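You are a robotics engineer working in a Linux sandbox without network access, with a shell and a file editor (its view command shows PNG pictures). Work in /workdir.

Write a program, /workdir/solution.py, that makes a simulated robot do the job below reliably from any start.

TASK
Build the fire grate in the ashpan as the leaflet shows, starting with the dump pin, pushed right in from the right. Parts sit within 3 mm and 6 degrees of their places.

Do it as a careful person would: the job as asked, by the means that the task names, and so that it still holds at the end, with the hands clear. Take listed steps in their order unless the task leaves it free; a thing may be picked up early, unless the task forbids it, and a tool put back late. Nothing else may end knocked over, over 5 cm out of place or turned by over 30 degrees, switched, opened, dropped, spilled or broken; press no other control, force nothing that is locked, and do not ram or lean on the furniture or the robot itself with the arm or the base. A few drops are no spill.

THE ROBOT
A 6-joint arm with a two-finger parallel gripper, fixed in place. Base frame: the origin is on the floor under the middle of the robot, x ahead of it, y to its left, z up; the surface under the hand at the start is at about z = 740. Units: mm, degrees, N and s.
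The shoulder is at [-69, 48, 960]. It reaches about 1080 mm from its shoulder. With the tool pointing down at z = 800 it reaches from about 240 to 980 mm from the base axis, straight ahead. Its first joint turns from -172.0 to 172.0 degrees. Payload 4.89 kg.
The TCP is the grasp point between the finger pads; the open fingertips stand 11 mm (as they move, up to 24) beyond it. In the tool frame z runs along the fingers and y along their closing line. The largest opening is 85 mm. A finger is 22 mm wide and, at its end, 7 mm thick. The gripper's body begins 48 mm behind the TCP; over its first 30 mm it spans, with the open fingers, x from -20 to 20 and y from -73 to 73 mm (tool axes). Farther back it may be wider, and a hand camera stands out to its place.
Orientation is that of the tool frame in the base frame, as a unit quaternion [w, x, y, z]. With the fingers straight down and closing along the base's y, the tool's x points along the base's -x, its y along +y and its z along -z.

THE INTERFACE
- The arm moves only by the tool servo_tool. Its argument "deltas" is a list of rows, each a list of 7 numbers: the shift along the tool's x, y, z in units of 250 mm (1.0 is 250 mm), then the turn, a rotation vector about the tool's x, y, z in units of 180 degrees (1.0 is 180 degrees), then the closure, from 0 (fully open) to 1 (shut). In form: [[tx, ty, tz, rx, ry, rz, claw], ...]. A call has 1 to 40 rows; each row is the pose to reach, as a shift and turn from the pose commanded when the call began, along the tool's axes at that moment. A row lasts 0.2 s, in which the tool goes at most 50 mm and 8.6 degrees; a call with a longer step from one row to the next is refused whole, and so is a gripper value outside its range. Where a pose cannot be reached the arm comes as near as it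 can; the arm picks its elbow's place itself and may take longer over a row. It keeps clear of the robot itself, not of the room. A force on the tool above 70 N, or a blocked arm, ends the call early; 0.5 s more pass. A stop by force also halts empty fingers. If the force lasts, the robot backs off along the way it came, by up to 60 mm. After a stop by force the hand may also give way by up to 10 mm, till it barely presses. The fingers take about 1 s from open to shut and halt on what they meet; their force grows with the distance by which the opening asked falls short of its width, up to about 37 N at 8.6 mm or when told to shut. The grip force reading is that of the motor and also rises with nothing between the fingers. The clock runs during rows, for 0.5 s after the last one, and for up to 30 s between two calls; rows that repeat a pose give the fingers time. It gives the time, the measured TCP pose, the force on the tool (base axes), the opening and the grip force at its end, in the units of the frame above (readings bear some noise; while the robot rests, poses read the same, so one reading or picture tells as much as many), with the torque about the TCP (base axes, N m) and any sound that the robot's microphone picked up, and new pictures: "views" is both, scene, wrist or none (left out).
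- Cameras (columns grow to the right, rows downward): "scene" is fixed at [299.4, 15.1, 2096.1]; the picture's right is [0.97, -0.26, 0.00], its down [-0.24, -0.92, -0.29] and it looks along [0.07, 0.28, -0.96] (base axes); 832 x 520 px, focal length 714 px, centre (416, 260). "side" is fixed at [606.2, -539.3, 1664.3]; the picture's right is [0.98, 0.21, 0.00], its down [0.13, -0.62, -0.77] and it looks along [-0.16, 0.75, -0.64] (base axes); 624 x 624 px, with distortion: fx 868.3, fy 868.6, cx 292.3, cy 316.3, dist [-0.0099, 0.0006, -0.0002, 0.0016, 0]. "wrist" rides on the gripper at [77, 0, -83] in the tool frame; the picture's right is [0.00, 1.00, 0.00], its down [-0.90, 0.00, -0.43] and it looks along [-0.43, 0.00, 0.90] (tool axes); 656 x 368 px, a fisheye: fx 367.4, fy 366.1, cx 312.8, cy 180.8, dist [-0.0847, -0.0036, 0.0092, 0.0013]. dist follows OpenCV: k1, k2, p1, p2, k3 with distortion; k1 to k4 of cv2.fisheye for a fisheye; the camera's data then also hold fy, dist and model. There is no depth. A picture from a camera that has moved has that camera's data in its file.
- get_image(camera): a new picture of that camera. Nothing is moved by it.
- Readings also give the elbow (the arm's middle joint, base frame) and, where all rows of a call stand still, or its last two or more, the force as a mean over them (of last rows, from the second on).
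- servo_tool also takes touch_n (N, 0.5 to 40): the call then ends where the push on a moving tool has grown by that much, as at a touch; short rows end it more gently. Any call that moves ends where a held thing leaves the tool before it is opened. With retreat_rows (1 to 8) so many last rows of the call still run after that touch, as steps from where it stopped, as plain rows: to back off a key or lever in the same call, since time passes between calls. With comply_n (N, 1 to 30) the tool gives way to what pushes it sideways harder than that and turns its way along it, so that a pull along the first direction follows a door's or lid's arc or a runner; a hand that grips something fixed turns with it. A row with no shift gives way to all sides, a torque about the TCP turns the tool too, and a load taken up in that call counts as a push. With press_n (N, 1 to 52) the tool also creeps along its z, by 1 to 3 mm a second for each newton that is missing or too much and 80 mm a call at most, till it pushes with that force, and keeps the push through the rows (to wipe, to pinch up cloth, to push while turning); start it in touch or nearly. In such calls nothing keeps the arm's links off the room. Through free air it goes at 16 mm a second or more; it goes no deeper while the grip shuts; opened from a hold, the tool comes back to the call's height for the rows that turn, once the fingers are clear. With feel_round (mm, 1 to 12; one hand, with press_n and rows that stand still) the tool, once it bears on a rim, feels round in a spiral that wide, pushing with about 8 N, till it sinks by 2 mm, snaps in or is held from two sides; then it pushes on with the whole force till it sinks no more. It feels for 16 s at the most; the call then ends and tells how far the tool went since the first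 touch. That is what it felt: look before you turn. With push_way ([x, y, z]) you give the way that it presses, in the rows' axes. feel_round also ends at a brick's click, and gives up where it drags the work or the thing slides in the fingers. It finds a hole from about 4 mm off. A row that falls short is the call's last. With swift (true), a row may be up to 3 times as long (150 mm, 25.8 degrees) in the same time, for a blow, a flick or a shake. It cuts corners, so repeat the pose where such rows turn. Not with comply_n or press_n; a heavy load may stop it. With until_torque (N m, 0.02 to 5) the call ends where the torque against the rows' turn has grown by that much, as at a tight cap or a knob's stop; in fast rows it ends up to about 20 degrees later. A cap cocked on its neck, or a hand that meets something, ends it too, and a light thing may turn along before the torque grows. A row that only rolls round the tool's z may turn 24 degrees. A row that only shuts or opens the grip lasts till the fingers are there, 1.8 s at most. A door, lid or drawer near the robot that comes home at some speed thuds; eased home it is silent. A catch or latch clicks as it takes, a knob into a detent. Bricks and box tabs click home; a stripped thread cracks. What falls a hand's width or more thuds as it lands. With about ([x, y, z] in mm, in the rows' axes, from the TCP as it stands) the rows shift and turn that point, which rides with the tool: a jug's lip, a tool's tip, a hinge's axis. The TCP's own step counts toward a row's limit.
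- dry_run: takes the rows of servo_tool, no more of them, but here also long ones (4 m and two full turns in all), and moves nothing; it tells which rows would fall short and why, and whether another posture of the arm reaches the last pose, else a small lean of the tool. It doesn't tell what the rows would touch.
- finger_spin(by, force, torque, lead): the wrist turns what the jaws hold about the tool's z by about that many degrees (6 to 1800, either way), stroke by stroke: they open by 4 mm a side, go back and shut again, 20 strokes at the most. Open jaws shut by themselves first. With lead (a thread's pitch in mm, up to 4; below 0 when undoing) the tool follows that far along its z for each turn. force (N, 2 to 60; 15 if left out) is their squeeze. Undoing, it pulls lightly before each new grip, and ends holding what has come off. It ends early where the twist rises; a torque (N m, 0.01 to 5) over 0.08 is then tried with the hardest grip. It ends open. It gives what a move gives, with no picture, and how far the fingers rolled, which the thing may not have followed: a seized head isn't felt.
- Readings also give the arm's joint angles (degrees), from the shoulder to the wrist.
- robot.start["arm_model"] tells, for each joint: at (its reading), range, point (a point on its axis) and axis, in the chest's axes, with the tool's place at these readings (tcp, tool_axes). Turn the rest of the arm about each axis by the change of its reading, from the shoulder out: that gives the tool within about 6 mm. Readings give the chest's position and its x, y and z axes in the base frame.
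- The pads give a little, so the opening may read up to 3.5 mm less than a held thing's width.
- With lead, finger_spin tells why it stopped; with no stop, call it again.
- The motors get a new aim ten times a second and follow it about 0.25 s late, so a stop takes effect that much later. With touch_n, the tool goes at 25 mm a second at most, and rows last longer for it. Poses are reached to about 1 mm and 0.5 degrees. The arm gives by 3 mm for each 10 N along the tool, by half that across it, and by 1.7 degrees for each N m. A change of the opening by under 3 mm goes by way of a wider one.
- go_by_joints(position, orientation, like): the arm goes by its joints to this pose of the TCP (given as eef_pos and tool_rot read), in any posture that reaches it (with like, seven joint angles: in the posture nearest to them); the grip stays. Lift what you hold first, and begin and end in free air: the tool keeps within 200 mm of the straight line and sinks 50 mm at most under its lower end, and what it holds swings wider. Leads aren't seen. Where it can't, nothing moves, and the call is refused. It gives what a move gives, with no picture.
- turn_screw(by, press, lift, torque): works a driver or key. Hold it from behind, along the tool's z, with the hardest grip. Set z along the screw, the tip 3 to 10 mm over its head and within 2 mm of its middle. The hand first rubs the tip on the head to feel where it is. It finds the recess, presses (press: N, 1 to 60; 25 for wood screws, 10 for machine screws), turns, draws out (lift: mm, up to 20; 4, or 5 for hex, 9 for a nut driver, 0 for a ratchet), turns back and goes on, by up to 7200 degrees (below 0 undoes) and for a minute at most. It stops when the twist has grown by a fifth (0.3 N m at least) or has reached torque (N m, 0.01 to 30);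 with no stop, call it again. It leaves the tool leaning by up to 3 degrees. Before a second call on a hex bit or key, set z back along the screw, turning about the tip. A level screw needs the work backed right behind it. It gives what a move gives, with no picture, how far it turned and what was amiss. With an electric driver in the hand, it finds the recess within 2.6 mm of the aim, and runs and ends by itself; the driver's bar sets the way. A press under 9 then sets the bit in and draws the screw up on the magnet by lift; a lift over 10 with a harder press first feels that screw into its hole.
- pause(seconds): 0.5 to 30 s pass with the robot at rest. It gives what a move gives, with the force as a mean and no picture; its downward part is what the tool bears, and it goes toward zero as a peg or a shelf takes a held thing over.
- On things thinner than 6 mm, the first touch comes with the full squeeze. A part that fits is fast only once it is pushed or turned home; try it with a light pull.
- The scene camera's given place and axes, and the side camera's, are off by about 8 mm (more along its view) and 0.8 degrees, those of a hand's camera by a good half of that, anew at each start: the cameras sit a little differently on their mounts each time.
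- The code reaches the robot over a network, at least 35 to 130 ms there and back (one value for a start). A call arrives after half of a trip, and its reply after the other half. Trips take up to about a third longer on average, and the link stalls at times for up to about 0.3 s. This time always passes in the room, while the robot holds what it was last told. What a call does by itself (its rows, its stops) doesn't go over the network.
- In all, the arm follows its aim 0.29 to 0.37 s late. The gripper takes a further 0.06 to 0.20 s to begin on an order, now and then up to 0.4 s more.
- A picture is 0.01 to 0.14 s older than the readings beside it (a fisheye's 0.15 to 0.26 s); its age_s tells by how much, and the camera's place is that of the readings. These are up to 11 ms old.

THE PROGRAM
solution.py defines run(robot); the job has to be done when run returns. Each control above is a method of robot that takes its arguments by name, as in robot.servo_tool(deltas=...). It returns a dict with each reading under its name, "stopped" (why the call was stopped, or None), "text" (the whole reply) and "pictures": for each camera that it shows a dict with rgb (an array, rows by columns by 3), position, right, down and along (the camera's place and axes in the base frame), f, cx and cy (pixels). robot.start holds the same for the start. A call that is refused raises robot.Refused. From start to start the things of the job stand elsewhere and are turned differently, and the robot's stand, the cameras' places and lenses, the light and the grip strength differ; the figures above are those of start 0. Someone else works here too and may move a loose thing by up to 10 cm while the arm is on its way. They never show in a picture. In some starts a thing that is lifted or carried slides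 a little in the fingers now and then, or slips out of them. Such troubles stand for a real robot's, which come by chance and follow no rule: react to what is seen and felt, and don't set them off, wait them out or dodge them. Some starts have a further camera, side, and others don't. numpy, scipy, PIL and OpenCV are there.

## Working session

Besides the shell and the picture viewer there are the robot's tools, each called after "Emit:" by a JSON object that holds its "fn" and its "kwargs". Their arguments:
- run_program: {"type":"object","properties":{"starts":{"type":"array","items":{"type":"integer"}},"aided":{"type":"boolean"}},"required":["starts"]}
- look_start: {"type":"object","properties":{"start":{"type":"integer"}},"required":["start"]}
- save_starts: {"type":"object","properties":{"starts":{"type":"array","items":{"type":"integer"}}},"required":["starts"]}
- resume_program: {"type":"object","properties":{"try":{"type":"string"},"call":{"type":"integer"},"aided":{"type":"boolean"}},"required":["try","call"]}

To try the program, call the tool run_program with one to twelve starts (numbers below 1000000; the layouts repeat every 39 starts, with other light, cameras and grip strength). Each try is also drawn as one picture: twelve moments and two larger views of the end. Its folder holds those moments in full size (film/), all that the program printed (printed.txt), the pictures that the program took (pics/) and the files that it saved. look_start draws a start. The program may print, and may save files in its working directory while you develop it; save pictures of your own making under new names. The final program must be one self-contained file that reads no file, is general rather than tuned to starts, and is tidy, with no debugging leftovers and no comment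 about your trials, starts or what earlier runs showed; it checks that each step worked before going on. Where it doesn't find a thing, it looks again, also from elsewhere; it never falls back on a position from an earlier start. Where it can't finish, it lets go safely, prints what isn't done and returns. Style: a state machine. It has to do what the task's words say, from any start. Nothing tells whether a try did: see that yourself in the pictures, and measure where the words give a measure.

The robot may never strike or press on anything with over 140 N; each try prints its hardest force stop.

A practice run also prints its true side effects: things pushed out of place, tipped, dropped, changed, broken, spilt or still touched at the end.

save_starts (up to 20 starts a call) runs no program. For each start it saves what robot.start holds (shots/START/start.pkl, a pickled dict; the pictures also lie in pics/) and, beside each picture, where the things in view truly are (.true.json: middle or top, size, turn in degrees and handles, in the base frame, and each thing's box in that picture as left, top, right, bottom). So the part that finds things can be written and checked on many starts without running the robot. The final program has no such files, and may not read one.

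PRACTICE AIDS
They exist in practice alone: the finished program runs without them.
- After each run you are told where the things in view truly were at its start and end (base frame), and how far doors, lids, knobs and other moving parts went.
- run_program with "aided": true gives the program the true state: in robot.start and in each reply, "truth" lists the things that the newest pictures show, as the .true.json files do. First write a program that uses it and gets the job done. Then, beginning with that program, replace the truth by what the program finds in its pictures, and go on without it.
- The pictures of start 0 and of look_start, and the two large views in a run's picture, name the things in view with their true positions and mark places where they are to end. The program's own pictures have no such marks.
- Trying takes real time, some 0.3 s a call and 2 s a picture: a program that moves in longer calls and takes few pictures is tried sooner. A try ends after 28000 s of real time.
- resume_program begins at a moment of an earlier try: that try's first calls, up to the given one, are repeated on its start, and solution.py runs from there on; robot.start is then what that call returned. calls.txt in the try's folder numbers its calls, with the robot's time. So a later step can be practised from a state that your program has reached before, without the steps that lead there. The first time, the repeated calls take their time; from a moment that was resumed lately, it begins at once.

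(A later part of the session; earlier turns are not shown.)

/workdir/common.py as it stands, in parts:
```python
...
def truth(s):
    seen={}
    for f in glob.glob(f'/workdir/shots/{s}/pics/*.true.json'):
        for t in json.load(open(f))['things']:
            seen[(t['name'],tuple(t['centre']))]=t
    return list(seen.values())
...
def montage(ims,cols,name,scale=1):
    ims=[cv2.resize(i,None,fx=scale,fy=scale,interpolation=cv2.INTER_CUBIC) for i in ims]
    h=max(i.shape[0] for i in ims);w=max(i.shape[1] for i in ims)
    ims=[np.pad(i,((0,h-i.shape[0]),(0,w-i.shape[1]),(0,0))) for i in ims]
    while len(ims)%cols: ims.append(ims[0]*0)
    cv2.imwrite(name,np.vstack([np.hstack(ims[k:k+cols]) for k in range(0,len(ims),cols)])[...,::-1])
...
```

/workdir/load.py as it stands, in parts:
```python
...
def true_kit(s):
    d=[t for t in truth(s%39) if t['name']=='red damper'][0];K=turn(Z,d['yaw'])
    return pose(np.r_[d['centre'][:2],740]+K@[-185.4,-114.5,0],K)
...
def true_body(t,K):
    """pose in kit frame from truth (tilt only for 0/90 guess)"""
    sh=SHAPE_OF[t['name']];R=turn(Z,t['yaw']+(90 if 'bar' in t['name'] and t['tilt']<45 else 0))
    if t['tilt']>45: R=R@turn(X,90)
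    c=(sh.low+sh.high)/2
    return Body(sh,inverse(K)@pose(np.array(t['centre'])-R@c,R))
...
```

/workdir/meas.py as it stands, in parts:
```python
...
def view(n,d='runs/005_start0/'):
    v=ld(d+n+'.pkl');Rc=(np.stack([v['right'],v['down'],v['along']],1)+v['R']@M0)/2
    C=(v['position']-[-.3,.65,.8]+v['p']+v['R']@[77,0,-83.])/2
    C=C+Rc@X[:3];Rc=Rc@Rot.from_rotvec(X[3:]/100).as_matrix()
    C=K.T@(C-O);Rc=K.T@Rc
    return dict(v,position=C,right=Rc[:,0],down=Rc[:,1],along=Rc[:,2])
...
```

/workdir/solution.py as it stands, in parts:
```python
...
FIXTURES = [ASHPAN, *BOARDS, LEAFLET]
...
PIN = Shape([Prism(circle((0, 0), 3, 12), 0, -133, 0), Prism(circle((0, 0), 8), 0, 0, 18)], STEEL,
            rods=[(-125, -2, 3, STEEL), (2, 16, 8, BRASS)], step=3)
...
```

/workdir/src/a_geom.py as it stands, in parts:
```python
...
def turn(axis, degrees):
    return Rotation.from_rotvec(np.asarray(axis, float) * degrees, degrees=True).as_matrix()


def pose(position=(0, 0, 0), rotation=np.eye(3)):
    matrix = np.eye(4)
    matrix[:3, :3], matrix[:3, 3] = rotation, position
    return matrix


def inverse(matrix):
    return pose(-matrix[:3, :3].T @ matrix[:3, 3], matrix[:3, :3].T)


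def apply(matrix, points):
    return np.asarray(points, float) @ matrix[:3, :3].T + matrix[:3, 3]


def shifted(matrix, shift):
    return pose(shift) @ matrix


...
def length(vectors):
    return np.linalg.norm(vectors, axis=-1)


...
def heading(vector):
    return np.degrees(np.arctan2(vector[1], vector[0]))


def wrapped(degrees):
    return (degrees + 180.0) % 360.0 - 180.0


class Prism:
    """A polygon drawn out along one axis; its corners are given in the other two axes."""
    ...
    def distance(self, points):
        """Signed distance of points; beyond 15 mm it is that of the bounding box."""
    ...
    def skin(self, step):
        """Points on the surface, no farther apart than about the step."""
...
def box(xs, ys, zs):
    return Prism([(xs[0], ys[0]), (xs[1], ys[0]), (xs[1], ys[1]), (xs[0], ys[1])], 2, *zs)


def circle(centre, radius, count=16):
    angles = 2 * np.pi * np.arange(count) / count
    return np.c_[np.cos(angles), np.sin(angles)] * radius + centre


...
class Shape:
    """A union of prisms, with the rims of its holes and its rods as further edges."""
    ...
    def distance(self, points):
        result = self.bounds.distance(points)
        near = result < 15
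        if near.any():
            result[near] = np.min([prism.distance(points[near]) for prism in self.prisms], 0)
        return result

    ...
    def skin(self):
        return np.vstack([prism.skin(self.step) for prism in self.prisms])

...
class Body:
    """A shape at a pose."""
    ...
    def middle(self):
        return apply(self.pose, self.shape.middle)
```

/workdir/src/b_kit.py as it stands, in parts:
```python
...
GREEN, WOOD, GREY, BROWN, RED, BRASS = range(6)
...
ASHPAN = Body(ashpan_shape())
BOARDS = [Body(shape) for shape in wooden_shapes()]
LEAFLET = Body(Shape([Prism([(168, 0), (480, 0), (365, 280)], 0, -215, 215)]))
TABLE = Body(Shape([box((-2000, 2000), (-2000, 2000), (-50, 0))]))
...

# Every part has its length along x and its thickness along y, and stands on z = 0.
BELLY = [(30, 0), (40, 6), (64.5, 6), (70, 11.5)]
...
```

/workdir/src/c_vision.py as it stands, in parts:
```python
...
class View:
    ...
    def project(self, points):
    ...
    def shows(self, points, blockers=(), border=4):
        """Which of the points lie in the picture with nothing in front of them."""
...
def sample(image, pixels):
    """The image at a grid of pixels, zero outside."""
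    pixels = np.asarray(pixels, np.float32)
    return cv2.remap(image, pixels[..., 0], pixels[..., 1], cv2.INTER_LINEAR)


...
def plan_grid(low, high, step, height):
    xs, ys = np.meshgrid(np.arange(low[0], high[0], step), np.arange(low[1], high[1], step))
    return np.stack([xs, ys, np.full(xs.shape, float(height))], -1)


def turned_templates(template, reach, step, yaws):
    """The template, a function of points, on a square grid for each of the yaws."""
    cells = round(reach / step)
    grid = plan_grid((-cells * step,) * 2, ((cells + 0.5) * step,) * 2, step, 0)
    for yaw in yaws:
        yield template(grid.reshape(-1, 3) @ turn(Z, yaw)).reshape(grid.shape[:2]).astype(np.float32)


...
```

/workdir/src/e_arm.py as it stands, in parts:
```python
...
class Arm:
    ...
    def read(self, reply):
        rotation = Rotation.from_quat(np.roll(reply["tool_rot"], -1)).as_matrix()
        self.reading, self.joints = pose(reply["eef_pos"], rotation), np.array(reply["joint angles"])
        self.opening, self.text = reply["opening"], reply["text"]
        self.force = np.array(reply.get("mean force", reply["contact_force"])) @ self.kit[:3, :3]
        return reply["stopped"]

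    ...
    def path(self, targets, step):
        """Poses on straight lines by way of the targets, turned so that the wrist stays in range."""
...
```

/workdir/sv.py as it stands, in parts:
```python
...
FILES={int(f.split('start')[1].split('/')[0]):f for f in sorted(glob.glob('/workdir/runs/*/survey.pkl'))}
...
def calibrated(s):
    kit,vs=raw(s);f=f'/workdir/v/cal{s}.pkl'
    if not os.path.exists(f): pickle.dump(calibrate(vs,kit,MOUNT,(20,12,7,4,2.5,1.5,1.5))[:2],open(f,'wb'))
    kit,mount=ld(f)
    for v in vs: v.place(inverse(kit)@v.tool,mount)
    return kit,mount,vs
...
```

```bash
cd /workdir && cat src/e_arm.py common.py load.py sv.py t_find.py dev_survey.py dev_log.py
```

```text
# ----------------------------------------------------------------------------------- the arm

MOUNT = pose((77, 0, -83), turn(Y, -25.52) @ turn(Z, 90))
OPENINGS, CLOSURES = (0, 12.1, 16.8, 25.4, 34.1, 42.5, 59.2, 85.2), (1, 0.85, 0.8, 0.7, 0.6, 0.5, 0.3, 0)


class Setback(Exception):
    """A step did not go as planned."""


def upright(azimuth):
    """The rotation of a tool that points down, with its camera on the side of the azimuth."""
    return turn(Z, azimuth) @ turn(X, 180)


class Arm:
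    """The robot's arm, moved and read in the kit's frame."""

    def __init__(self, robot):
        self.robot, self.model = robot, robot.start["arm_model"]
        self.chest = pose(robot.start["chest position"], np.transpose(robot.start["chest axes"]))
        self.kit, self.mount, self.closure = pose(), MOUNT, 0.0
        self.table_tint = None
        self.read(robot.start)
        self.command = self.reading

    def read(self, reply):
        rotation = Rotation.from_quat(np.roll(reply["tool_rot"], -1)).as_matrix()
        self.reading, self.joints = pose(reply["eef_pos"], rotation), np.array(reply["joint angles"])
        self.opening, self.text = reply["opening"], reply["text"]
        self.force = np.array(reply.get("mean force", reply["contact_force"])) @ self.kit[:3, :3]
        return reply["stopped"]

    @property
    def tool(self):
        return inverse(self.kit) @ self.reading

    @property
    def aim(self):
        return inverse(self.kit) @ self.command

    def forward(self, joints):
        """The tool's pose, and a point and the axis of each joint, at these joint angles."""
        frame, points, axes = inverse(self.kit) @ self.chest, [], []
        turns = np.array(self.model["axis"]) * (joints - self.model["at"])[:, None]
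        rotations = Rotation.from_rotvec(turns, degrees=True).as_matrix()
        for point, axis, rotation in zip(self.model["point"], self.model["axis"], rotations):
            points.append(apply(frame, point))
            axes.append(frame[:3, :3] @ axis)
            frame = frame @ pose(point - rotation @ point, rotation)
        tool = frame @ pose(self.model["tcp"], np.transpose(self.model["tool_axes"]))
        return tool, np.array(points), np.array(axes)

    def solve(self, target, margin=5.0):
        """Joint angles for a pose in the present posture, or None if it is out of reach."""
        joints = self.joints.copy()
        for _ in range(40):
            tool, points, axes = self.forward(joints)
            gap = twist_between(tool, target)
            if length(gap) < 0.01:
                low, high = np.transpose(self.model["range"])
                inside = (joints > low + margin) & (joints < high - margin) | (low == high)
                return joints if inside.all() and (margin < 0 or joints[3] > 22) else None
            slopes = np.hstack([np.radians(np.cross(axes, tool[:3, 3] - points)) @ tool[:3, :3],
                                axes @ tool[:3, :3]])
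            step = np.linalg.lstsq(slopes.T, gap, rcond=1e-6)[0]
            joints += step * min(1, 20 / max(abs(step[:-1]).max(), 1e-9))
            joints[-1] = wrapped(joints[-1])
        return None

    def effort(self, target, joints=None):
        """How far the joints have to turn for a pose; infinite if the arm may not go there."""
        solution = self.solve(target)
        if solution is None or ROOM.distance(self.forward(solution)[1][4:6]).min() < 75:
            return np.inf
        return abs(solution - (self.joints if joints is None else joints)).max()

    def path(self, targets, step):
        """Poses on straight lines by way of the targets, turned so that the wrist stays in range."""
        poses = []
        for start, end in zip([self.aim, *targets], targets):
            first, last = self.solve(start, -10), self.solve(end, -10)
            if first is None or last is None:
                raise Setback("a pose is out of reach")
            gap, change = end[:3, 3] - start[:3, 3], last - first
            turning = max(length(twist_between(start, end)[3:]), abs(change[-1] - change[0]) - 45)
            for count in itertools.count(int(max(length(gap) / step, turning / 8)) + 1):
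                line = [pose(start[:3, 3] + share * gap, self.forward(first + share * change)[0][:3, :3])
                        for share in np.arange(1, count) / count] + [end]
                if all(length(twist_between(a, b)[3:]) < 8.3 for a, b in zip([start, *line], line)):
                    break
            poses += line
        return poses

    def rows(self, poses):
        return [[*(twist_between(self.aim, target) / (250, 250, 250, 180, 180, 180)).tolist(), self.closure]
                for target in poses]

    def reaches(self, *targets):
        """Whether the arm can go by way of the poses."""
        if any(self.effort(target) == np.inf for target in targets):
            return False
        poses = self.path(targets, 200)
        return "every row is in reach" in self.robot.dry_run(deltas=self.rows(poses[::-3][:40][::-1]))["text"]

    def send(self, poses, **options):
        """Runs the poses as the rows of one call; tells whether something stopped it."""
        start, end = self.aim, poses[-1]
        stopped = self.read(self.robot.servo_tool(deltas=self.rows(poses), views="none", **options))
        if "out of reach" in self.text and length(twist_between(end, self.tool)) > 5:
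            self.command = self.reading
            raise Setback("the arm fell short")
        if stopped and options:
            along = unit(end[:3, 3] - start[:3, 3])
            end = shifted(start, along * dot(along, self.tool[:3, 3] - start[:3, 3]))
        self.command = self.reading if stopped and not options else self.kit @ end
        return bool(stopped)

    def move(self, *targets, step=45.0):
        """Goes through free air by way of the poses; what is left over corrects the next move."""
        poses = self.path(targets, step) + [targets[-1]]
        while poses:
            count = next((k for k, target in enumerate(poses[:40])
                          if length(twist_between(self.aim, target)[3:]) > 170), 40)
            if self.send(poses[:count]):
                raise Setback("the hand met something on its way")
            poses = poses[count:]
        self.command = twisted(self.command, 0.5 * twist_between(self.command, self.reading))

    def route(self, target, height):
        """The way up until the TCP is at the height, across, and down to the target."""
        low = [end for end in (self.aim, target) if end[2, 3] < height - 1]
        return [shifted(end, Z * (height - end[2, 3])) for end in low] + [target]

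    def settle(self, target):
        """Goes to a pose nearby, as exactly as the servo's own steps allow."""
        for _ in range(5):
            gap = twist_between(target, self.tool)
            if length(gap[:2]) < 0.65 and abs(gap[2]) < 0.8 and abs(gap[3:]).max() < 0.36:
                return
            self.move(target, step=15)

    def feel(self, shift, force, step=3.0):
        """Goes by the shift until the push has grown by the force; tells whether it has."""
        count = min(int(np.ceil(length(shift) / step)), 39)
        return self.send([shifted(self.aim, shift * min(k / count, 1)) for k in range(1, count + 2)], touch_n=force)

    def aim_fingers(self, opening):
        self.closure = float(np.interp(opening, OPENINGS, CLOSURES))

    def set_fingers(self, opening):
        self.aim_fingers(opening)
        self.send([self.aim] * 2)

    def look(self):
        """A picture from the wrist; the tool's rotation is the mean of its two readings."""
        picture = self.robot.get_image(camera="wrist")["pictures"]["wrist"]
        view = View(picture, self.table_tint, self.opening)
        view.tool = twisted(self.reading, twist_between(self.reading, view.pose @ inverse(MOUNT))
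                            * (0, 0, 0, 0.5, 0.5, 0.5))
        view.place(inverse(self.kit) @ view.tool, self.mount)
        return view

    def viewpoint(self, eye, target, azimuth):
        """The tool's pose that aims the camera from the eye at the target."""
        camera = upright(azimuth) @ self.mount[:3, :3]
        swing = Rotation.align_vectors(np.subtract(target, eye), camera[:, 2])[0].as_matrix()
        return pose(eye, swing @ camera) @ inverse(self.mount)


import json,glob,pickle,numpy as np,cv2
def truth(s):
    seen={}
    for f in glob.glob(f'/workdir/shots/{s}/pics/*.true.json'):
        for t in json.load(open(f))['things']:
            seen[(t['name'],tuple(t['centre']))]=t
    return list(seen.values())
def start(s): return pickle.load(open(f'/workdir/shots/{s}/start.pkl','rb'))
def project(c,P):
    P=np.asarray(P,float)-c['position']
    x=P@np.asarray(c['right']);y=P@np.asarray(c['down']);z=P@np.asarray(c['along'])
    fy=c.get('fy',c['f'])
    if c.get('model')=='fisheye':
        r=np.hypot(x,y);th=np.arctan2(r,z);k=c['dist'];t2=th*th
        td=th*(1+t2*(k[0]+t2*(k[1]+t2*(k[2]+t2*k[3]))));s=td/np.maximum(r,1e-9)
        return np.stack([c['f']*x*s+c['cx'],fy*y*s+c['cy']],-1)
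    x=x/z;y=y/z
    if 'dist' in c:
        k1,k2,p1,p2,k3=c['dist'];r2=x*x+y*y;g=1+r2*(k1+r2*(k2+r2*k3))
        x,y=x*g+2*p1*x*y+p2*(r2+2*x*x),y*g+p1*(r2+2*y*y)+2*p2*x*y
    return np.stack([c['f']*x+c['cx'],fy*y+c['cy']],-1)
def ortho(c,o,yaw,xr,yr,z,res=1.0):
    a=np.radians(yaw);ex=np.array([np.cos(a),np.sin(a),0]);ey=np.array([-np.sin(a),np.cos(a),0])
    X,Y=np.meshgrid(np.arange(xr[0],xr[1],res),np.arange(yr[1],yr[0],-res))
    P=np.array([o[0],o[1],z])+X[...,None]*ex+Y[...,None]*ey
    uv=project(c,P).astype(np.float32)
    return cv2.remap(c['rgb'],uv[...,0],uv[...,1],cv2.INTER_CUBIC)
def montage(ims,cols,name,scale=1):
    ims=[cv2.resize(i,None,fx=scale,fy=scale,interpolation=cv2.INTER_CUBIC) for i in ims]
    h=max(i.shape[0] for i in ims);w=max(i.shape[1] for i in ims)
    ims=[np.pad(i,((0,h-i.shape[0]),(0,w-i.shape[1]),(0,0))) for i in ims]
    while len(ims)%cols: ims.append(ims[0]*0)
    cv2.imwrite(name,np.vstack([np.hstack(ims[k:k+cols]) for k in range(0,len(ims),cols)])[...,::-1])
def ld(f): return pickle.load(open(f,'rb'))
import glob,pickle,time,os,sys
for _f in sorted(glob.glob('/workdir/src/[a-y]_*.py')): exec(compile(open(_f).read(),_f,'exec'))
from common import truth,start,montage,ld
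np.set_printoptions(precision=2,suppress=True,linewidth=170)
def true_kit(s):
    d=[t for t in truth(s%39) if t['name']=='red damper'][0];K=turn(Z,d['yaw'])
    return pose(np.r_[d['centre'][:2],740]+K@[-185.4,-114.5,0],K)
SHAPE_OF={'tall side bar':SIDE_BAR,'grey fire bar':FIRE_BAR,'toothed bearer':BEARER,'red damper':DAMPER,'dump pin':PIN,'steel fire arch':ARCH}
def true_body(t,K):
    """pose in kit frame from truth (tilt only for 0/90 guess)"""
    sh=SHAPE_OF[t['name']];R=turn(Z,t['yaw']+(90 if 'bar' in t['name'] and t['tilt']<45 else 0))
    if t['tilt']>45: R=R@turn(X,90)
    c=(sh.low+sh.high)/2
    return Body(sh,inverse(K)@pose(np.array(t['centre'])-R@c,R))
def overlay(v,bodies,s=2,blockers=(),g=.7):
    im=cv2.resize((255*(v.image/255)**g).astype(np.uint8),None,fx=s,fy=s,interpolation=cv2.INTER_CUBIC)
    for b in bodies:
        p,t,o,tint=outline(b,v.pose[:3,3]);seen=v.shows(p,[x for x in bodies if x.shape.colour!=WOOD or x is b]+list(blockers))
        for q,sil in zip(v.project(p[seen]) if seen.any() else [],tint[seen]>0):
            cv2.circle(im,(int(((q[0]+.5)*s-.5)*16),int(((q[1]+.5)*s-.5)*16)),14,(255,255,0) if sil else (0,255,255),-1,cv2.LINE_AA,4)
    return im
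def crop_overlay(v,b,s=3,blockers=(),pad=15,size=(700,420),others=()):
    im=overlay(v,[b,*others],s,blockers);q=v.project(b.skin)*s
    c=((q.min(0)+q.max(0))/2).astype(int);im=np.pad(im,((size[1],)*2,(size[0],)*2,(0,0)))
    c=np.clip(c,0,np.array(v.image.shape[1::-1])*s).astype(int)
    return im[c[1]+size[1]//2:c[1]+size[1]//2+size[1],c[0]+size[0]//2:c[0]+size[0]//2+size[0]]
from load import *
FILES={int(f.split('start')[1].split('/')[0]):f for f in sorted(glob.glob('/workdir/runs/*/survey.pkl'))}
def raw(s,mix=(0,0,0,.5,.5,.5)):
    kit,log=ld(FILES[s]);vs=[]
    for l in log:
        v=View(l,vs[0].table_tint if vs else None,l['opening']);v.gap=twist_between(l['reading'],v.pose@inverse(MOUNT));v.bias=(v.pose@inverse(MOUNT))[:3,3]-l['reading'][:3,3]
        v.tool=twisted(l['reading'],v.gap*mix);vs.append(v)
    return kit,vs
def calibrated(s):
    kit,vs=raw(s);f=f'/workdir/v/cal{s}.pkl'
    if not os.path.exists(f): pickle.dump(calibrate(vs,kit,MOUNT,(20,12,7,4,2.5,1.5,1.5))[:2],open(f,'wb'))
    kit,mount=ld(f)
    for v in vs: v.place(inverse(kit)@v.tool,mount)
    return kit,mount,vs
if __name__=='__main__':
    for s in sorted(FILES):
        kit,vs=raw(s);t=time.time()
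        kit,mount,q=calibrate(vs,kit,MOUNT,(20,12,7,4,2.5,1.5,1.5));t=time.time()-t
        res=[]
        for v in vs:
            m=joined([match_edges(v,b,[ASHPAN]*(b is not ASHPAN),2) for b in BOARDS+[ASHPAN]])
            res.append(robust_step(m.slopes(v.pose)[:,3:],m.offset,m.weight,2,np.zeros(3),np.ones(3)))
        res=np.array(res)
        print(s,twist_between(true_kit(s),kit)[[0,1,2,5]],twist_between(MOUNT,mount),'q %.2f t %.1f'%(q,t),'res',res.std(0),abs(res).max().round(2))
from sv import *
ALL=[PIN,BEARER,BEARER,DAMPER]+[FIRE_BAR]*6+[SIDE_BAR]*2+[ARCH]
NAME={v:k for k,v in SHAPE_OF.items()}
for s in (list(map(int,sys.argv[1:])) or sorted(FILES)):
    kit,mount,vs=calibrated(s);t=time.time()
    found=find_parts(vs,ALL,stored_parts(),FIXTURES,(-600,-340,0),(420,290,80));t=time.time()-t
    T=[x for x in truth(s) if x['name'] in SHAPE_OF];out=[];used=set();qs=[]
    for x in T:
        c=apply(inverse(kit),x['centre']);c_=[b for b in found if b.shape is SHAPE_OF[x['name']] and length(b.middle-c)<12]
        if not c_: out.append('MISS %s %s tilt %d'%(x['name'],c.round(),x['tilt']));continue
        b=c_[0];used.add(b);tilt=np.degrees(np.arccos(np.clip(b.pose[2,2],-1,1)));q=examine(Body(b.shape,b.pose),vs,FIXTURES+[o for o in found if o is not b],(1,)*6,(1.5,));qs.append(q)
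        if length(b.middle-c)>2.5 or (abs(tilt-x['tilt'])>5 and b.shape is not PIN): out.append('OFF %s %s %s tilt %d/%d q %.2f'%(x['name'],c.round(),(b.middle-c).round(1),tilt,x['tilt'],q))
    out+=['FALSE %s %s'%(NAME[b.shape],b.middle.round()) for b in found if b not in used]
    print(s,'%.1fs'%t,np.sort(qs)[[0,1,2,-4]],'; '.join(out))


import pickle, time
np.set_printoptions(precision=2, suppress=True, linewidth=170)
SURVEY = [((-130, 110, 230), (0, 10, 30), 140), ((-260, 110, 320), (-210, 60, 0), 180),
          ((-470, 90, 320), (-420, 40, 0), 180), ((-500, -150, 320), (-440, -110, 0), 180),
          ((-310, -160, 320), (-250, -120, 0), 180), ((-150, -100, 200), (0, -20, 30), 250),
          ((-130, -260, 320), (-130, -190, 0), 270), ((0, -60, 230), (0, 0, 30), 270),
          ((130, -260, 320), (130, -190, 0), 270), ((330, -130, 320), (270, -100, 0), 0),
          ((290, 90, 320), (240, 50, 0), 0), ((130, 110, 230), (0, 10, 30), 40)]


def dev_run_survey(robot):
    arm = Arm(robot)
    scene = View(robot.start["pictures"]["scene"])
    scene.table_tint = scene.find_table_tint()
    arm.kit, score = find_kit(scene, np.array([0, 0, 740.0]), 1300, 7, np.arange(-180, 180, 4))
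    print("kit", arm.kit[:3, 3], heading(arm.kit[:, 0]), score)
    log = []
    def observe(eye, target, azimuth):
        base = apply(inverse(arm.kit), arm.chest[:3, 3])
        for pull, swing in itertools.product(range(0, 200, 30), (0, 20, -20)):
            goal = arm.viewpoint(eye + pull * unit((base - eye) * (1, 1, 0)), target, azimuth + swing)
            if arm.reaches(goal):
                arm.move(goal)
                picture = robot.get_image(camera="wrist")["pictures"]["wrist"]
                log.append(dict(picture, reading=arm.reading, opening=arm.opening, aim=arm.command))
                print(eye, pull, swing, arm.text.split()[1], twist_between(arm.aim, arm.tool), arm.text if length(twist_between(arm.aim, arm.tool)[3:]) > 1 else "")
                return picture
    picture = observe((-50, -200, 430), (-50, -40, 0), 270)
    view = View(picture, opening=85)
    view.place(arm.tool, MOUNT)
    view.table_tint = view.find_table_tint()
    t = time.process_time()
    step, score = find_kit(view, np.zeros(3), 420, 3, np.arange(-6, 7, 1.5))
    print("wrist", step[:3, 3], heading(step[:, 0]), score, time.process_time() - t)
    arm.kit = arm.kit @ step
    for spec in SURVEY:
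        observe(*spec)
    pickle.dump((arm.kit, log), open("survey.pkl", "wb"))


run = dev_run_survey


import pickle, time
np.set_printoptions(precision=2, suppress=True, linewidth=170)


def dev_run_servo(robot):
    arm = Arm(robot)
    scene = View(robot.start["pictures"]["scene"])
    scene.table_tint = scene.find_table_tint()
    arm.kit, score = find_kit(scene, np.array([0, 0, 740.0]), 1300, 7, np.arange(-180, 180, 4))
    print("kit", arm.kit[:3, 3], heading(arm.kit[:, 0]), score)
    home = pose((0, -45, 140), upright(180))
    arm.travel(home, 200)
    def show(tag, target):
        print(tag, "%.1f" % arm.clock, arm.tool[:3, 3] - target[:3, 3], twist_between(target, arm.tool)[3:])
    Arm.clock = property(lambda self: float(self.text.split("clock: ")[1].split()[0]))
    show("travel", home)
    for k in range(3):
        arm.read(robot.pause(seconds=0.5)); show("pause", home)
    for k in range(4):
        arm.move(home); show("corr", home)
    for axis in (X, Y, Z):
        for d in [0.5] * 5 + [-0.5] * 8 + [0.5] * 3:
            before = arm.tool
            arm.send(before, [shifted(before, axis * d)] * 2)
            print("step", axis * d, arm.tool[:3, 3] - before[:3, 3], arm.tool[:3, 3] - home[:3, 3], twist_between(home, arm.tool)[3:])
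    for d in ((0, 0, -20), (0, 0, -20), (0, 0, 20), (30, 0, 0), (30, 0, 0), (-30, 0, 0), (-30, 0, 0), (0, 30, 0), (0, -30, 0), (0, 0, -20)):
        home = shifted(home, d)
        arm.move(home, step=10); show("move %s" % (d,), home)
        for k in range(3):
            arm.move(home); show("   corr", home)
    for k in range(4):
        home = shifted(home, (0, 0, -5))
        arm.feel(home, 3); show("feel", home)
    t = arm.clock
    arm.set_fingers(20); print(arm.opening, arm.clock - t); t = arm.clock
    arm.set_fingers(13); print(arm.opening, arm.clock - t); t = arm.clock
    arm.set_fingers(11); print(arm.opening, arm.clock - t); t = arm.clock
    arm.set_fingers(0); print(arm.opening, arm.clock - t); t = arm.clock
    arm.set_fingers(85); print(arm.opening, arm.clock - t); t = arm.clock
    for az in (270, 0, 70, 130, 270):
        home = pose((0, -45, 140), upright(az))
        t = arm.clock
        arm.travel(home, 140); show("az %d" % az, home); print(arm.joints)
        for k in range(3):
            v = arm.look()
            print("   ", twist_between(arm.reading, v.tool), (v.pose @ inverse(MOUNT))[:3, 3] - arm.tool[:3, 3])
            arm.read(robot.pause(seconds=0.5)); show("   pause", home)
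    print(robot.dry_run(deltas=[[0, 0, 0, 0, 0, 0.9, 0]]))


run = dev_run_servo
```

```bash
cd /workdir && cat > v/m1.py <<'E'
import sys;sys.path.insert(0,'/workdir')
from sv import *
kit,mount,vs=calibrated(int(sys.argv[1]))
montage([(255*(v.image/255)**.8).astype(np.uint8) for v in vs[:12]],3,'/workdir/v/a.png',0.9)
E
python3 v/m1.py 0; ls runs; ls shots/0 shots/0/pics
```

```text
003_start3
004_start0
005_start0
006_start1
007_start0
007_start22
007_start28
007_start35
008_start28
009_start1
009_start10
009_start11
009_start2
009_start28
009_start3
009_start4
009_start5
009_start6
009_start7
009_start8
009_start9
shots/0:
pics
start.pkl

shots/0/pics:
000_scene.json
000_scene.png
000_scene.true.json
000_side.json
000_side.png
000_side.true.json
000_wrist.json
000_wrist.png
000_wrist.true.json
```

View /workdir/v/a.png

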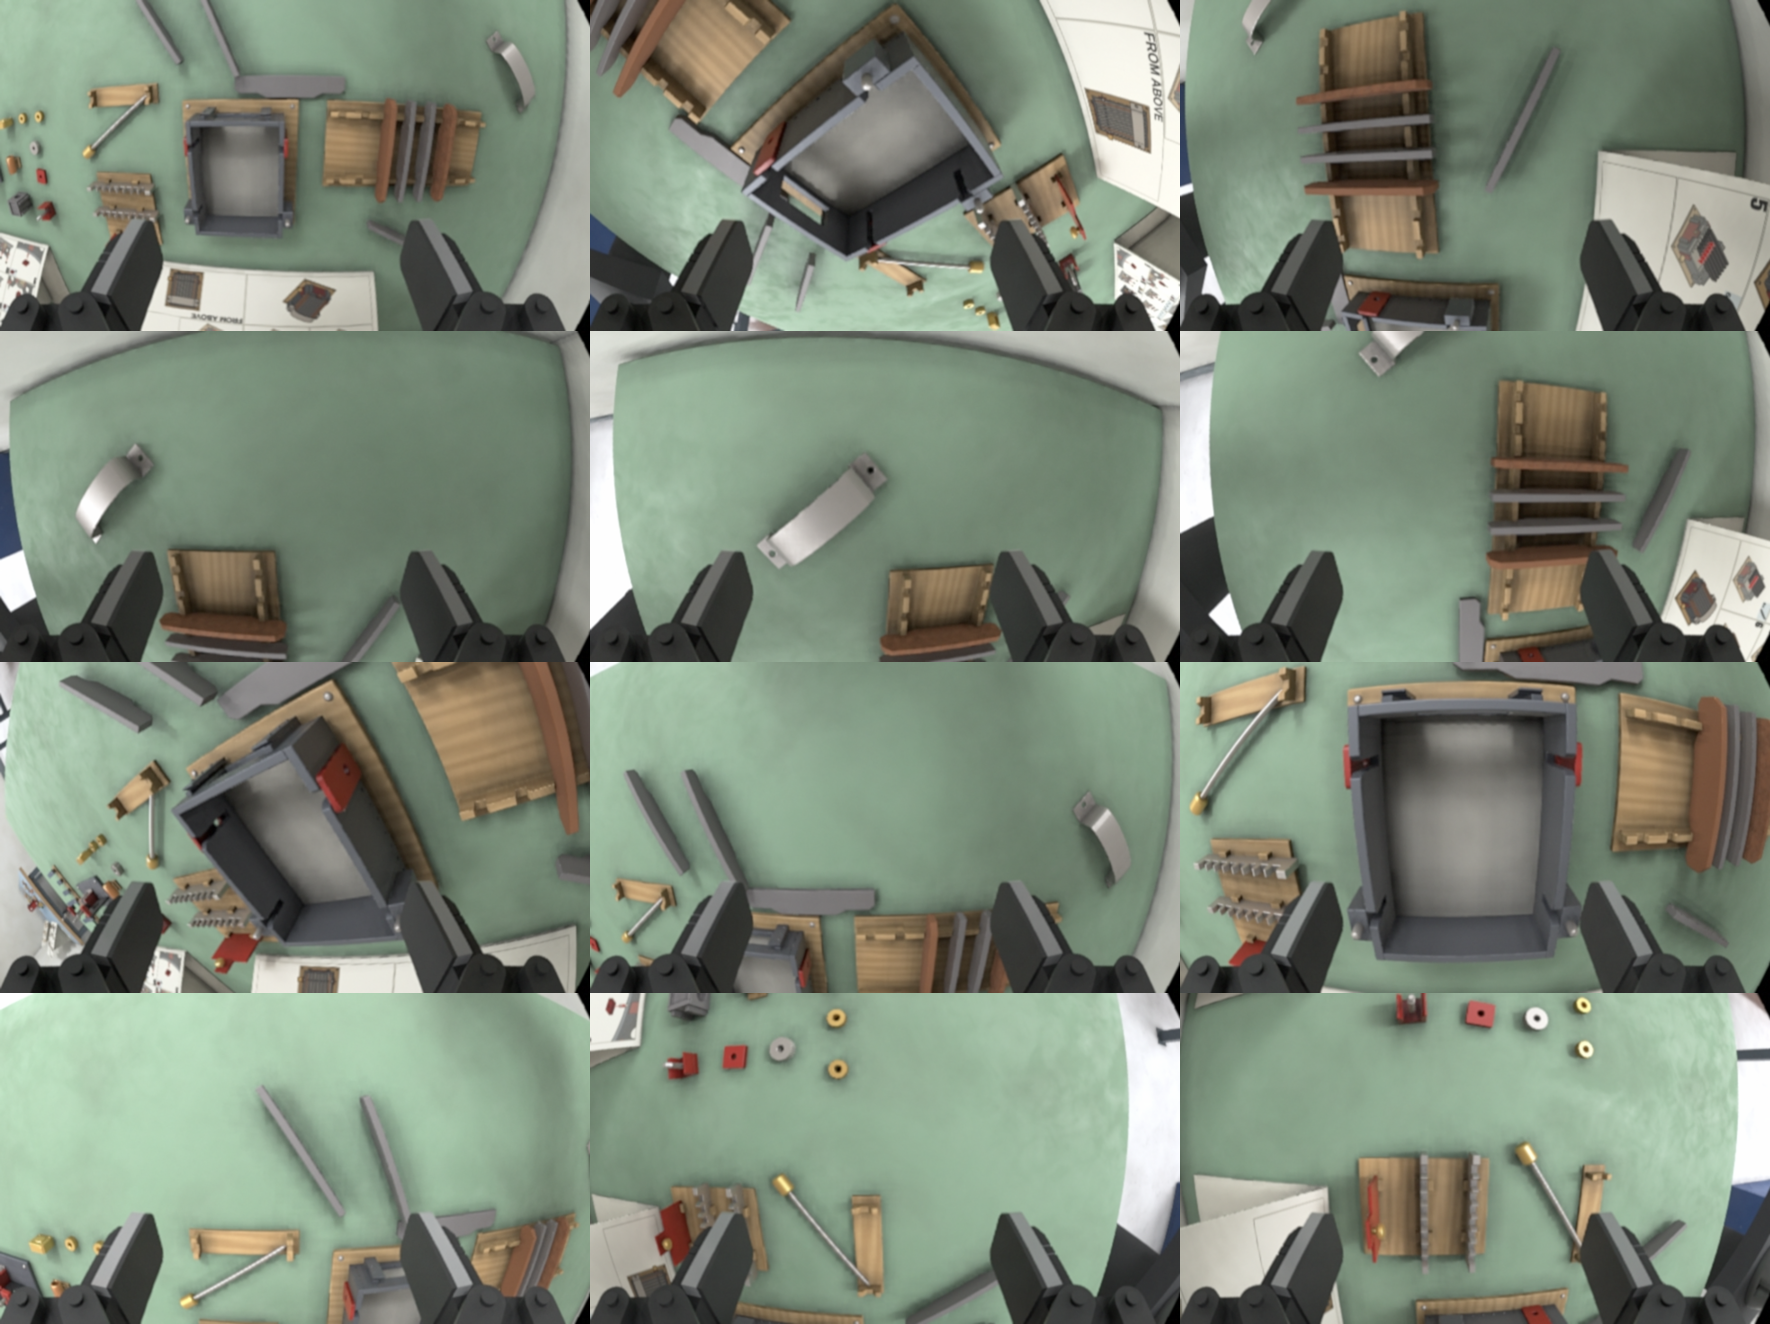

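```bash
cd /workdir && cat > v/m2.py <<'E'
import sys;sys.path.insert(0,'/workdir')
from load import *
im=np.full((720,1200,3),255,np.uint8)
def px(p): return (int(p[0]+680),int(380-p[1]))
for b in FIXTURES:
    for p in b.skin[::3]: cv2.circle(im,px(p),1,(200,200,200),-1)
col={'grey fire bar':(0,0,0),'dump pin':(0,160,200),'steel fire arch':(255,0,0),'tall side bar':(0,80,160),'toothed bearer':(0,200,0),'red damper':(0,0,255)}
names=set()
for s in range(39):
    K=true_kit(s)
    for t in truth(s):
        c=apply(inverse(K),t['centre'])
        if t['name'] in col:
            b=true_body(t,K);sh=b.shape
            e=apply(b.pose,[(sh.low[0],0,sh.middle[2]),(sh.high[0],0,sh.middle[2])])
            cv2.line(im,px(e[0]),px(e[1]),col[t['name']],2 if t['tilt']>45 and sh is not PIN else 1,cv2.LINE_AA)
        else:
            names.add(t['name']);cv2.circle(im,px(c),3,(255,0,255),-1)
for x in range(-600,501,100): cv2.putText(im,str(x),(x+670,710),0,.4,(0,0,0))
for y in range(-300,301,100): cv2.putText(im,str(y),(2,384-y),0,.4,(0,0,0))
cv2.imwrite('v/a.png',im);print(names)
E
python3 v/m2.py
```

```text
{'fire grate leaflet', 'brass axlebox cover', 'steel centre nut', 'red clamp block', 'brass hanger nut'}
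```

View /workdir/v/a.png

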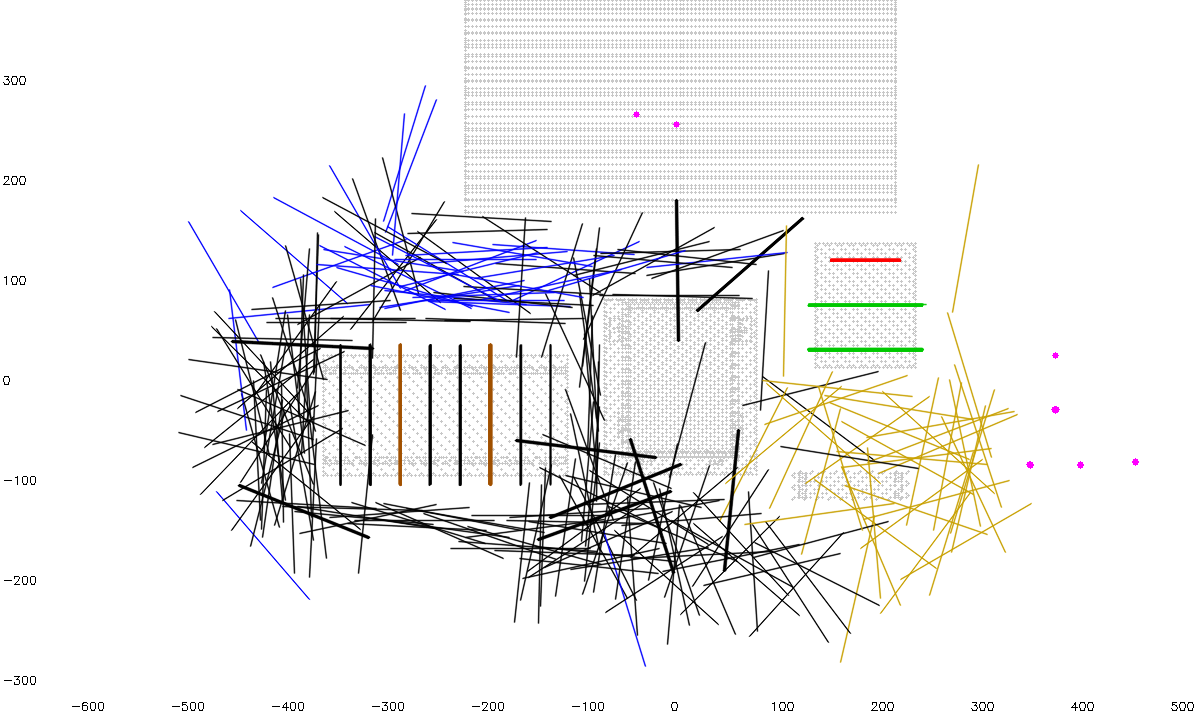

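```bash
cd /workdir && cat > v/m3.py <<'E'
import sys;sys.path.insert(0,'/workdir')
from sv import *
ims=[]
for s in (0,1,3,5,7,28):
    kit,mount,vs=calibrated(s)
    g=plan_grid((-760,-480),(640,520),2.2,0)[::-1];P=g.reshape(-1,3)
    st=[]
    for v in vs:
        ok=v.shows(P).reshape(g.shape[:2]);im=sample(v.image,v.project(g));im[~ok]=np.nan;st.append(im)
    im=np.nan_to_num(np.nanmedian(st,0)).astype(np.uint8).copy()
    for x in range(-700,601,100): cv2.line(im,(int((x+760)/2.2),0),(int((x+760)/2.2),1000),(255,0,0) if x==0 else (255,255,0),1) if x in(-600,0,400) else 0
    for y in (-400,0,400): cv2.line(im,(0,int((520-y)/2.2)),(1000,int((520-y)/2.2)),(255,255,0),1)
    ims.append(im)
montage(ims,3,'v/a.png',0.9)
E
python3 -W ignore v/m3.py
```

```text
(no output)
```

View /workdir/v/a.png

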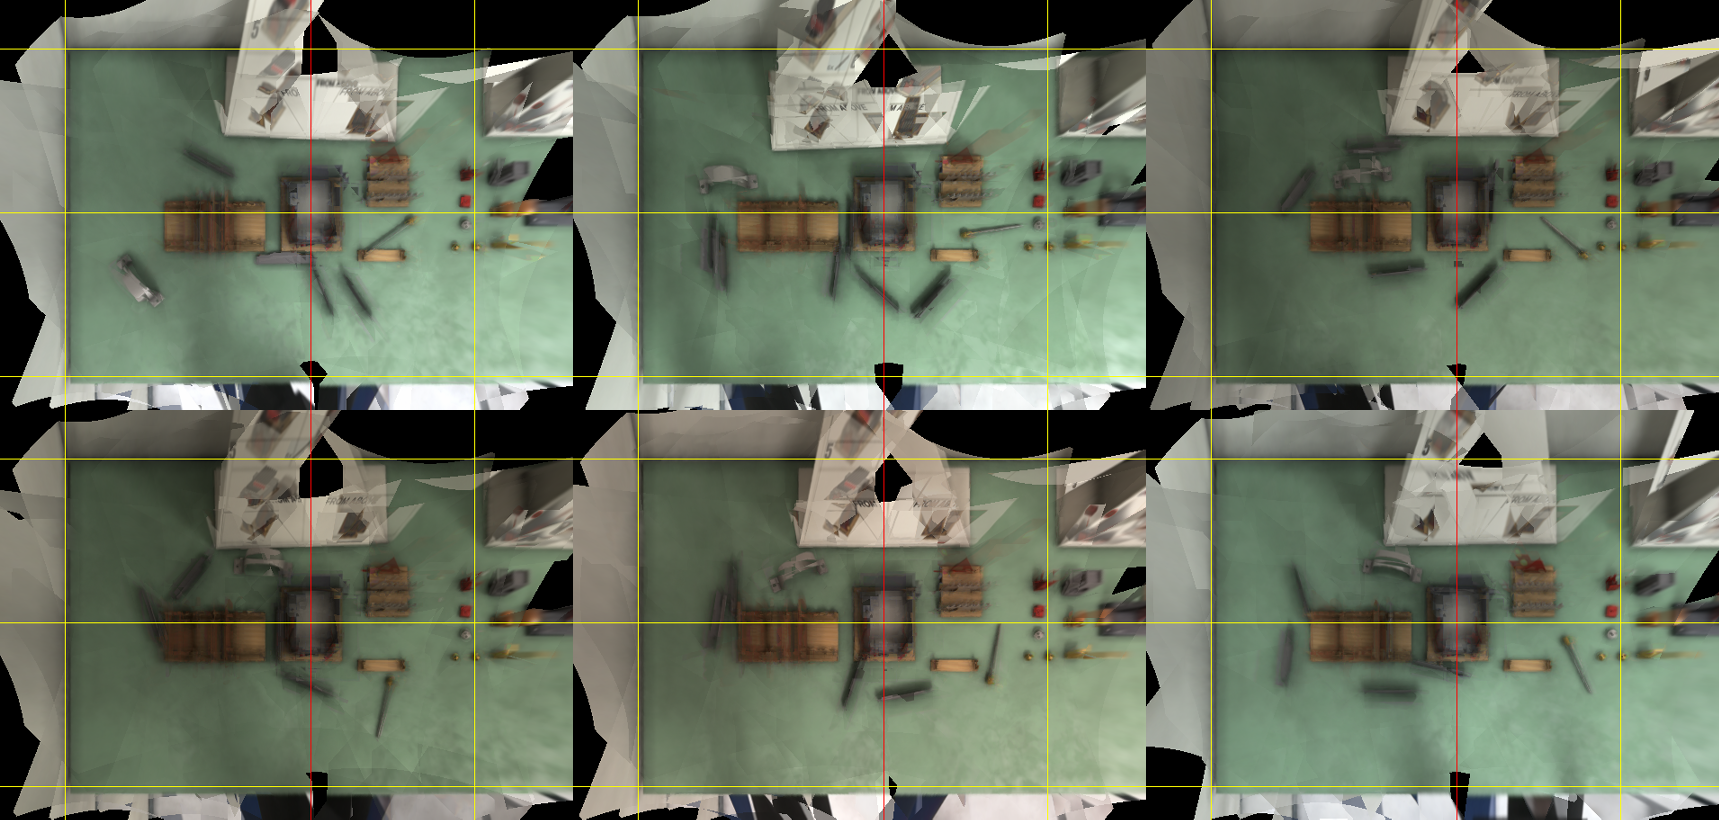

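```bash
cd /workdir && cat > v/m4.py <<'E'
import sys;sys.path.insert(0,'/workdir')
from load import *
for s in range(39):
    K=true_kit(s)
    for t in truth(s):
        if 'leaflet' in t['name']:
            c=apply(inverse(K),t['centre'])
            if s<2 or length(c[:2]-(0,257))>3: print(s,c,t['size'],wrapped(t['yaw']-heading(K[:,0])),t['tilt'])
E
python3 v/m4.py; ls runs/009_start1; head -c 2500 runs/009_start1/calls.txt
```

```text
19 [ -3.4  255.21 133.  ] [420.0, 193.0, 265.0] 4.0 0
29 [-43.7  265.82 133.  ] [420.0, 193.0, 265.0] -1.0 0
calls.txt
film
film.png
pics
printed.txt
solution.py
survey.pkl
1 1.4 s dry_run
2 3.8 s servo_tool
3 4.0 s get_image
4 4.5 s dry_run
5 8.7 s servo_tool
6 8.8 s get_image
7 9.0 s dry_run
8 11.2 s servo_tool
9 11.3 s get_image
10 11.5 s dry_run
11 13.5 s servo_tool
12 13.6 s get_image
13 13.8 s dry_run
14 15.7 s servo_tool
15 15.9 s get_image
16 16.0 s dry_run
17 18.0 s servo_tool
18 18.2 s get_image
19 18.3 s dry_run
20 21.1 s servo_tool
21 21.3 s get_image
22 21.4 s dry_run
23 23.6 s servo_tool
24 23.8 s get_image
25 23.9 s dry_run
26 26.1 s servo_tool
27 26.3 s get_image
28 26.4 s dry_run
29 28.6 s servo_tool
30 28.8 s get_image
31 28.9 s dry_run
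32 32.3 s servo_tool
33 32.4 s get_image
34 32.6 s dry_run
35 34.6 s servo_tool
36 34.8 s get_image
37 35.0 s dry_run
38 37.2 s servo_tool
39 37.4 s get_image
```

```bash
cd /workdir
python3 - <<'E'
import re
p='src/b_kit.py';s=open(p).read()
old=s[s.index('LEAFLET = Body'):s.index('# Every part has')]
new='''LEAFLET = Body(Shape([Prism([(-103, 0), (103, 0), (103, 272), (60, 272)], 0, -216, 216)]), pose((0, 282, 0)))
TABLE = Body(Shape([box((-580, 900), (-408, 385), (-50, 0))]))
# The walls, and the larger things of the kit next to this one.
ROOM = Body(Shape([box((-900, -590), (-900, 900), (0, 900)), box((-900, 900), (395, 900), (0, 900)),
                   box((415, 900), (170, 395), (0, 280)), box((420, 900), (-110, 170), (0, 90))]))
FIXTURES = [ASHPAN, *BOARDS, LEAFLET, ROOM]

'''
s=s.replace(old,new);open(p,'w').write(s)

p='src/c_vision.py';s=open(p).read()
old=s[s.index('def turned_templates'):]
new='''def match_plan(plan, grid, pattern, reach, yaws):
    """The pose at which a pattern, a function of points, fits a plan best, and its score."""
    step, best = grid[0, 1, 0] - grid[0, 0, 0], (pose(), 0.0)
    half = step * round(reach / step)
    points = plan_grid((-half, -half), (half + 1, half + 1), step, 0)
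    for yaw in yaws:
        template = pattern(points.reshape(-1, 3) @ turn(Z, yaw)).reshape(points.shape[:2])
        scores = cv2.filter2D(plan, -1, template.astype(np.float32), borderType=cv2.BORDER_CONSTANT)
        _, score, _, (column, row) = cv2.minMaxLoc(scores)
        if score > best[1]:
            best = pose(grid[row, column], turn(Z, yaw)), score
    return best


def find_kit(view, around, span, step, yaws):
    """Finds the pattern of the wooden boards on the table; gives the kit's pose and a score."""
    def boards(points):
        gap = np.min([board.distance(points + 3 * Z) for board in BOARDS], 0)
        wooden = (gap < 0) & (ASHPAN.distance(points + 10 * Z) > 0)
        return (wooden - 0.5 * (~wooden & (gap < 14))) / wooden.sum()

    grid = plan_grid(around[:2] - span, around[:2] + span, step, around[2] + 8)
    wood = sample(cv2.GaussianBlur(view.shares[WOOD] + view.shares[BROWN], (0, 0), 1), view.project(grid))
    kit, score = match_plan(wood, grid, boards, 385, yaws)
    return shifted(kit, -8 * Z), score


def find_leaflet(views):
    """Finds the front of the leaflet's stand by the bare table around it."""
    def front(points):
        gap = np.maximum(abs(points[:, 0]) - 210, -96.5 - points[:, 1])
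        band = (abs(gap) < 12) & (points[:, 1] < 20)
        return band * np.sign(gap) * 2 / band.sum()

    grid = plan_grid((-400, 40), (400, 420), 3, 0)
    bare = np.max([sample(view.shares[GREEN], view.project(grid)) for view in views], 0)
    return match_plan(bare, grid, front, 260, np.arange(-16, 17, 2))

'''
s=s.replace(old,new);open(p,'w').write(s)
E
cat > v/m5.py <<'E'
import sys;sys.path.insert(0,'/workdir')
from sv import *
for s in sorted(FILES):
    kit,mount,vs=calibrated(s);t=time.time()
    p,q=find_leaflet(vs);print(s,p[:2,3],heading(p[:,0]).round(),round(q,2),'%.1f'%(time.time()-t),end=' | ')
    k,q=find_kit(vs[0],np.zeros(3),420,3,np.arange(-6,7,1.5));print(k[:2,3],round(q,2))
E
python3 v/m5.py
```

```text
0 [ -1. 277.] -2.0 0.92 0.1 | [0. 0.] 0.68
1 [-67. 256.] 2.0 0.91 0.1 | [ 0. -3.] 0.71
2 [ -7. 271.] 0.0 0.9 0.1 | [0. 0.] 0.65
3 [ 38. 286.] 0.0 0.89 0.1 | [ 0. -3.] 0.71
4 [  2. 286.] 0.0 0.92 0.1 | [0. 0.] 0.69
5 [-25. 283.] 2.0 0.9 0.1 | [ 0. -3.] 0.67
6 [ 47. 289.] 0.0 0.93 0.1 | [ 0. -3.] 0.67
7 [ -1. 283.] 0.0 0.91 0.1 | [ 0. -3.] 0.7
8 [ -1. 283.] 0.0 0.92 0.1 | [ 0. -3.] 0.79
9 [ 20. 262.] 0.0 0.89 0.1 | [ 0. -3.] 0.67
10 [  5. 286.] -2.0 0.87 0.1 | [ 0. -3.] 0.68
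11 [-25. 289.] 0.0 0.89 0.1 | [ 0. -3.] 0.68
22 [  5. 268.] -2.0 0.9 0.1 | [ 0. -3.] 0.71
28 [ 35. 289.] 0.0 0.88 0.1 | [ 0. -3.] 0.72
35 [ 29. 283.] 0.0 0.9 0.1 | [ 0. -3.] 0.76
```

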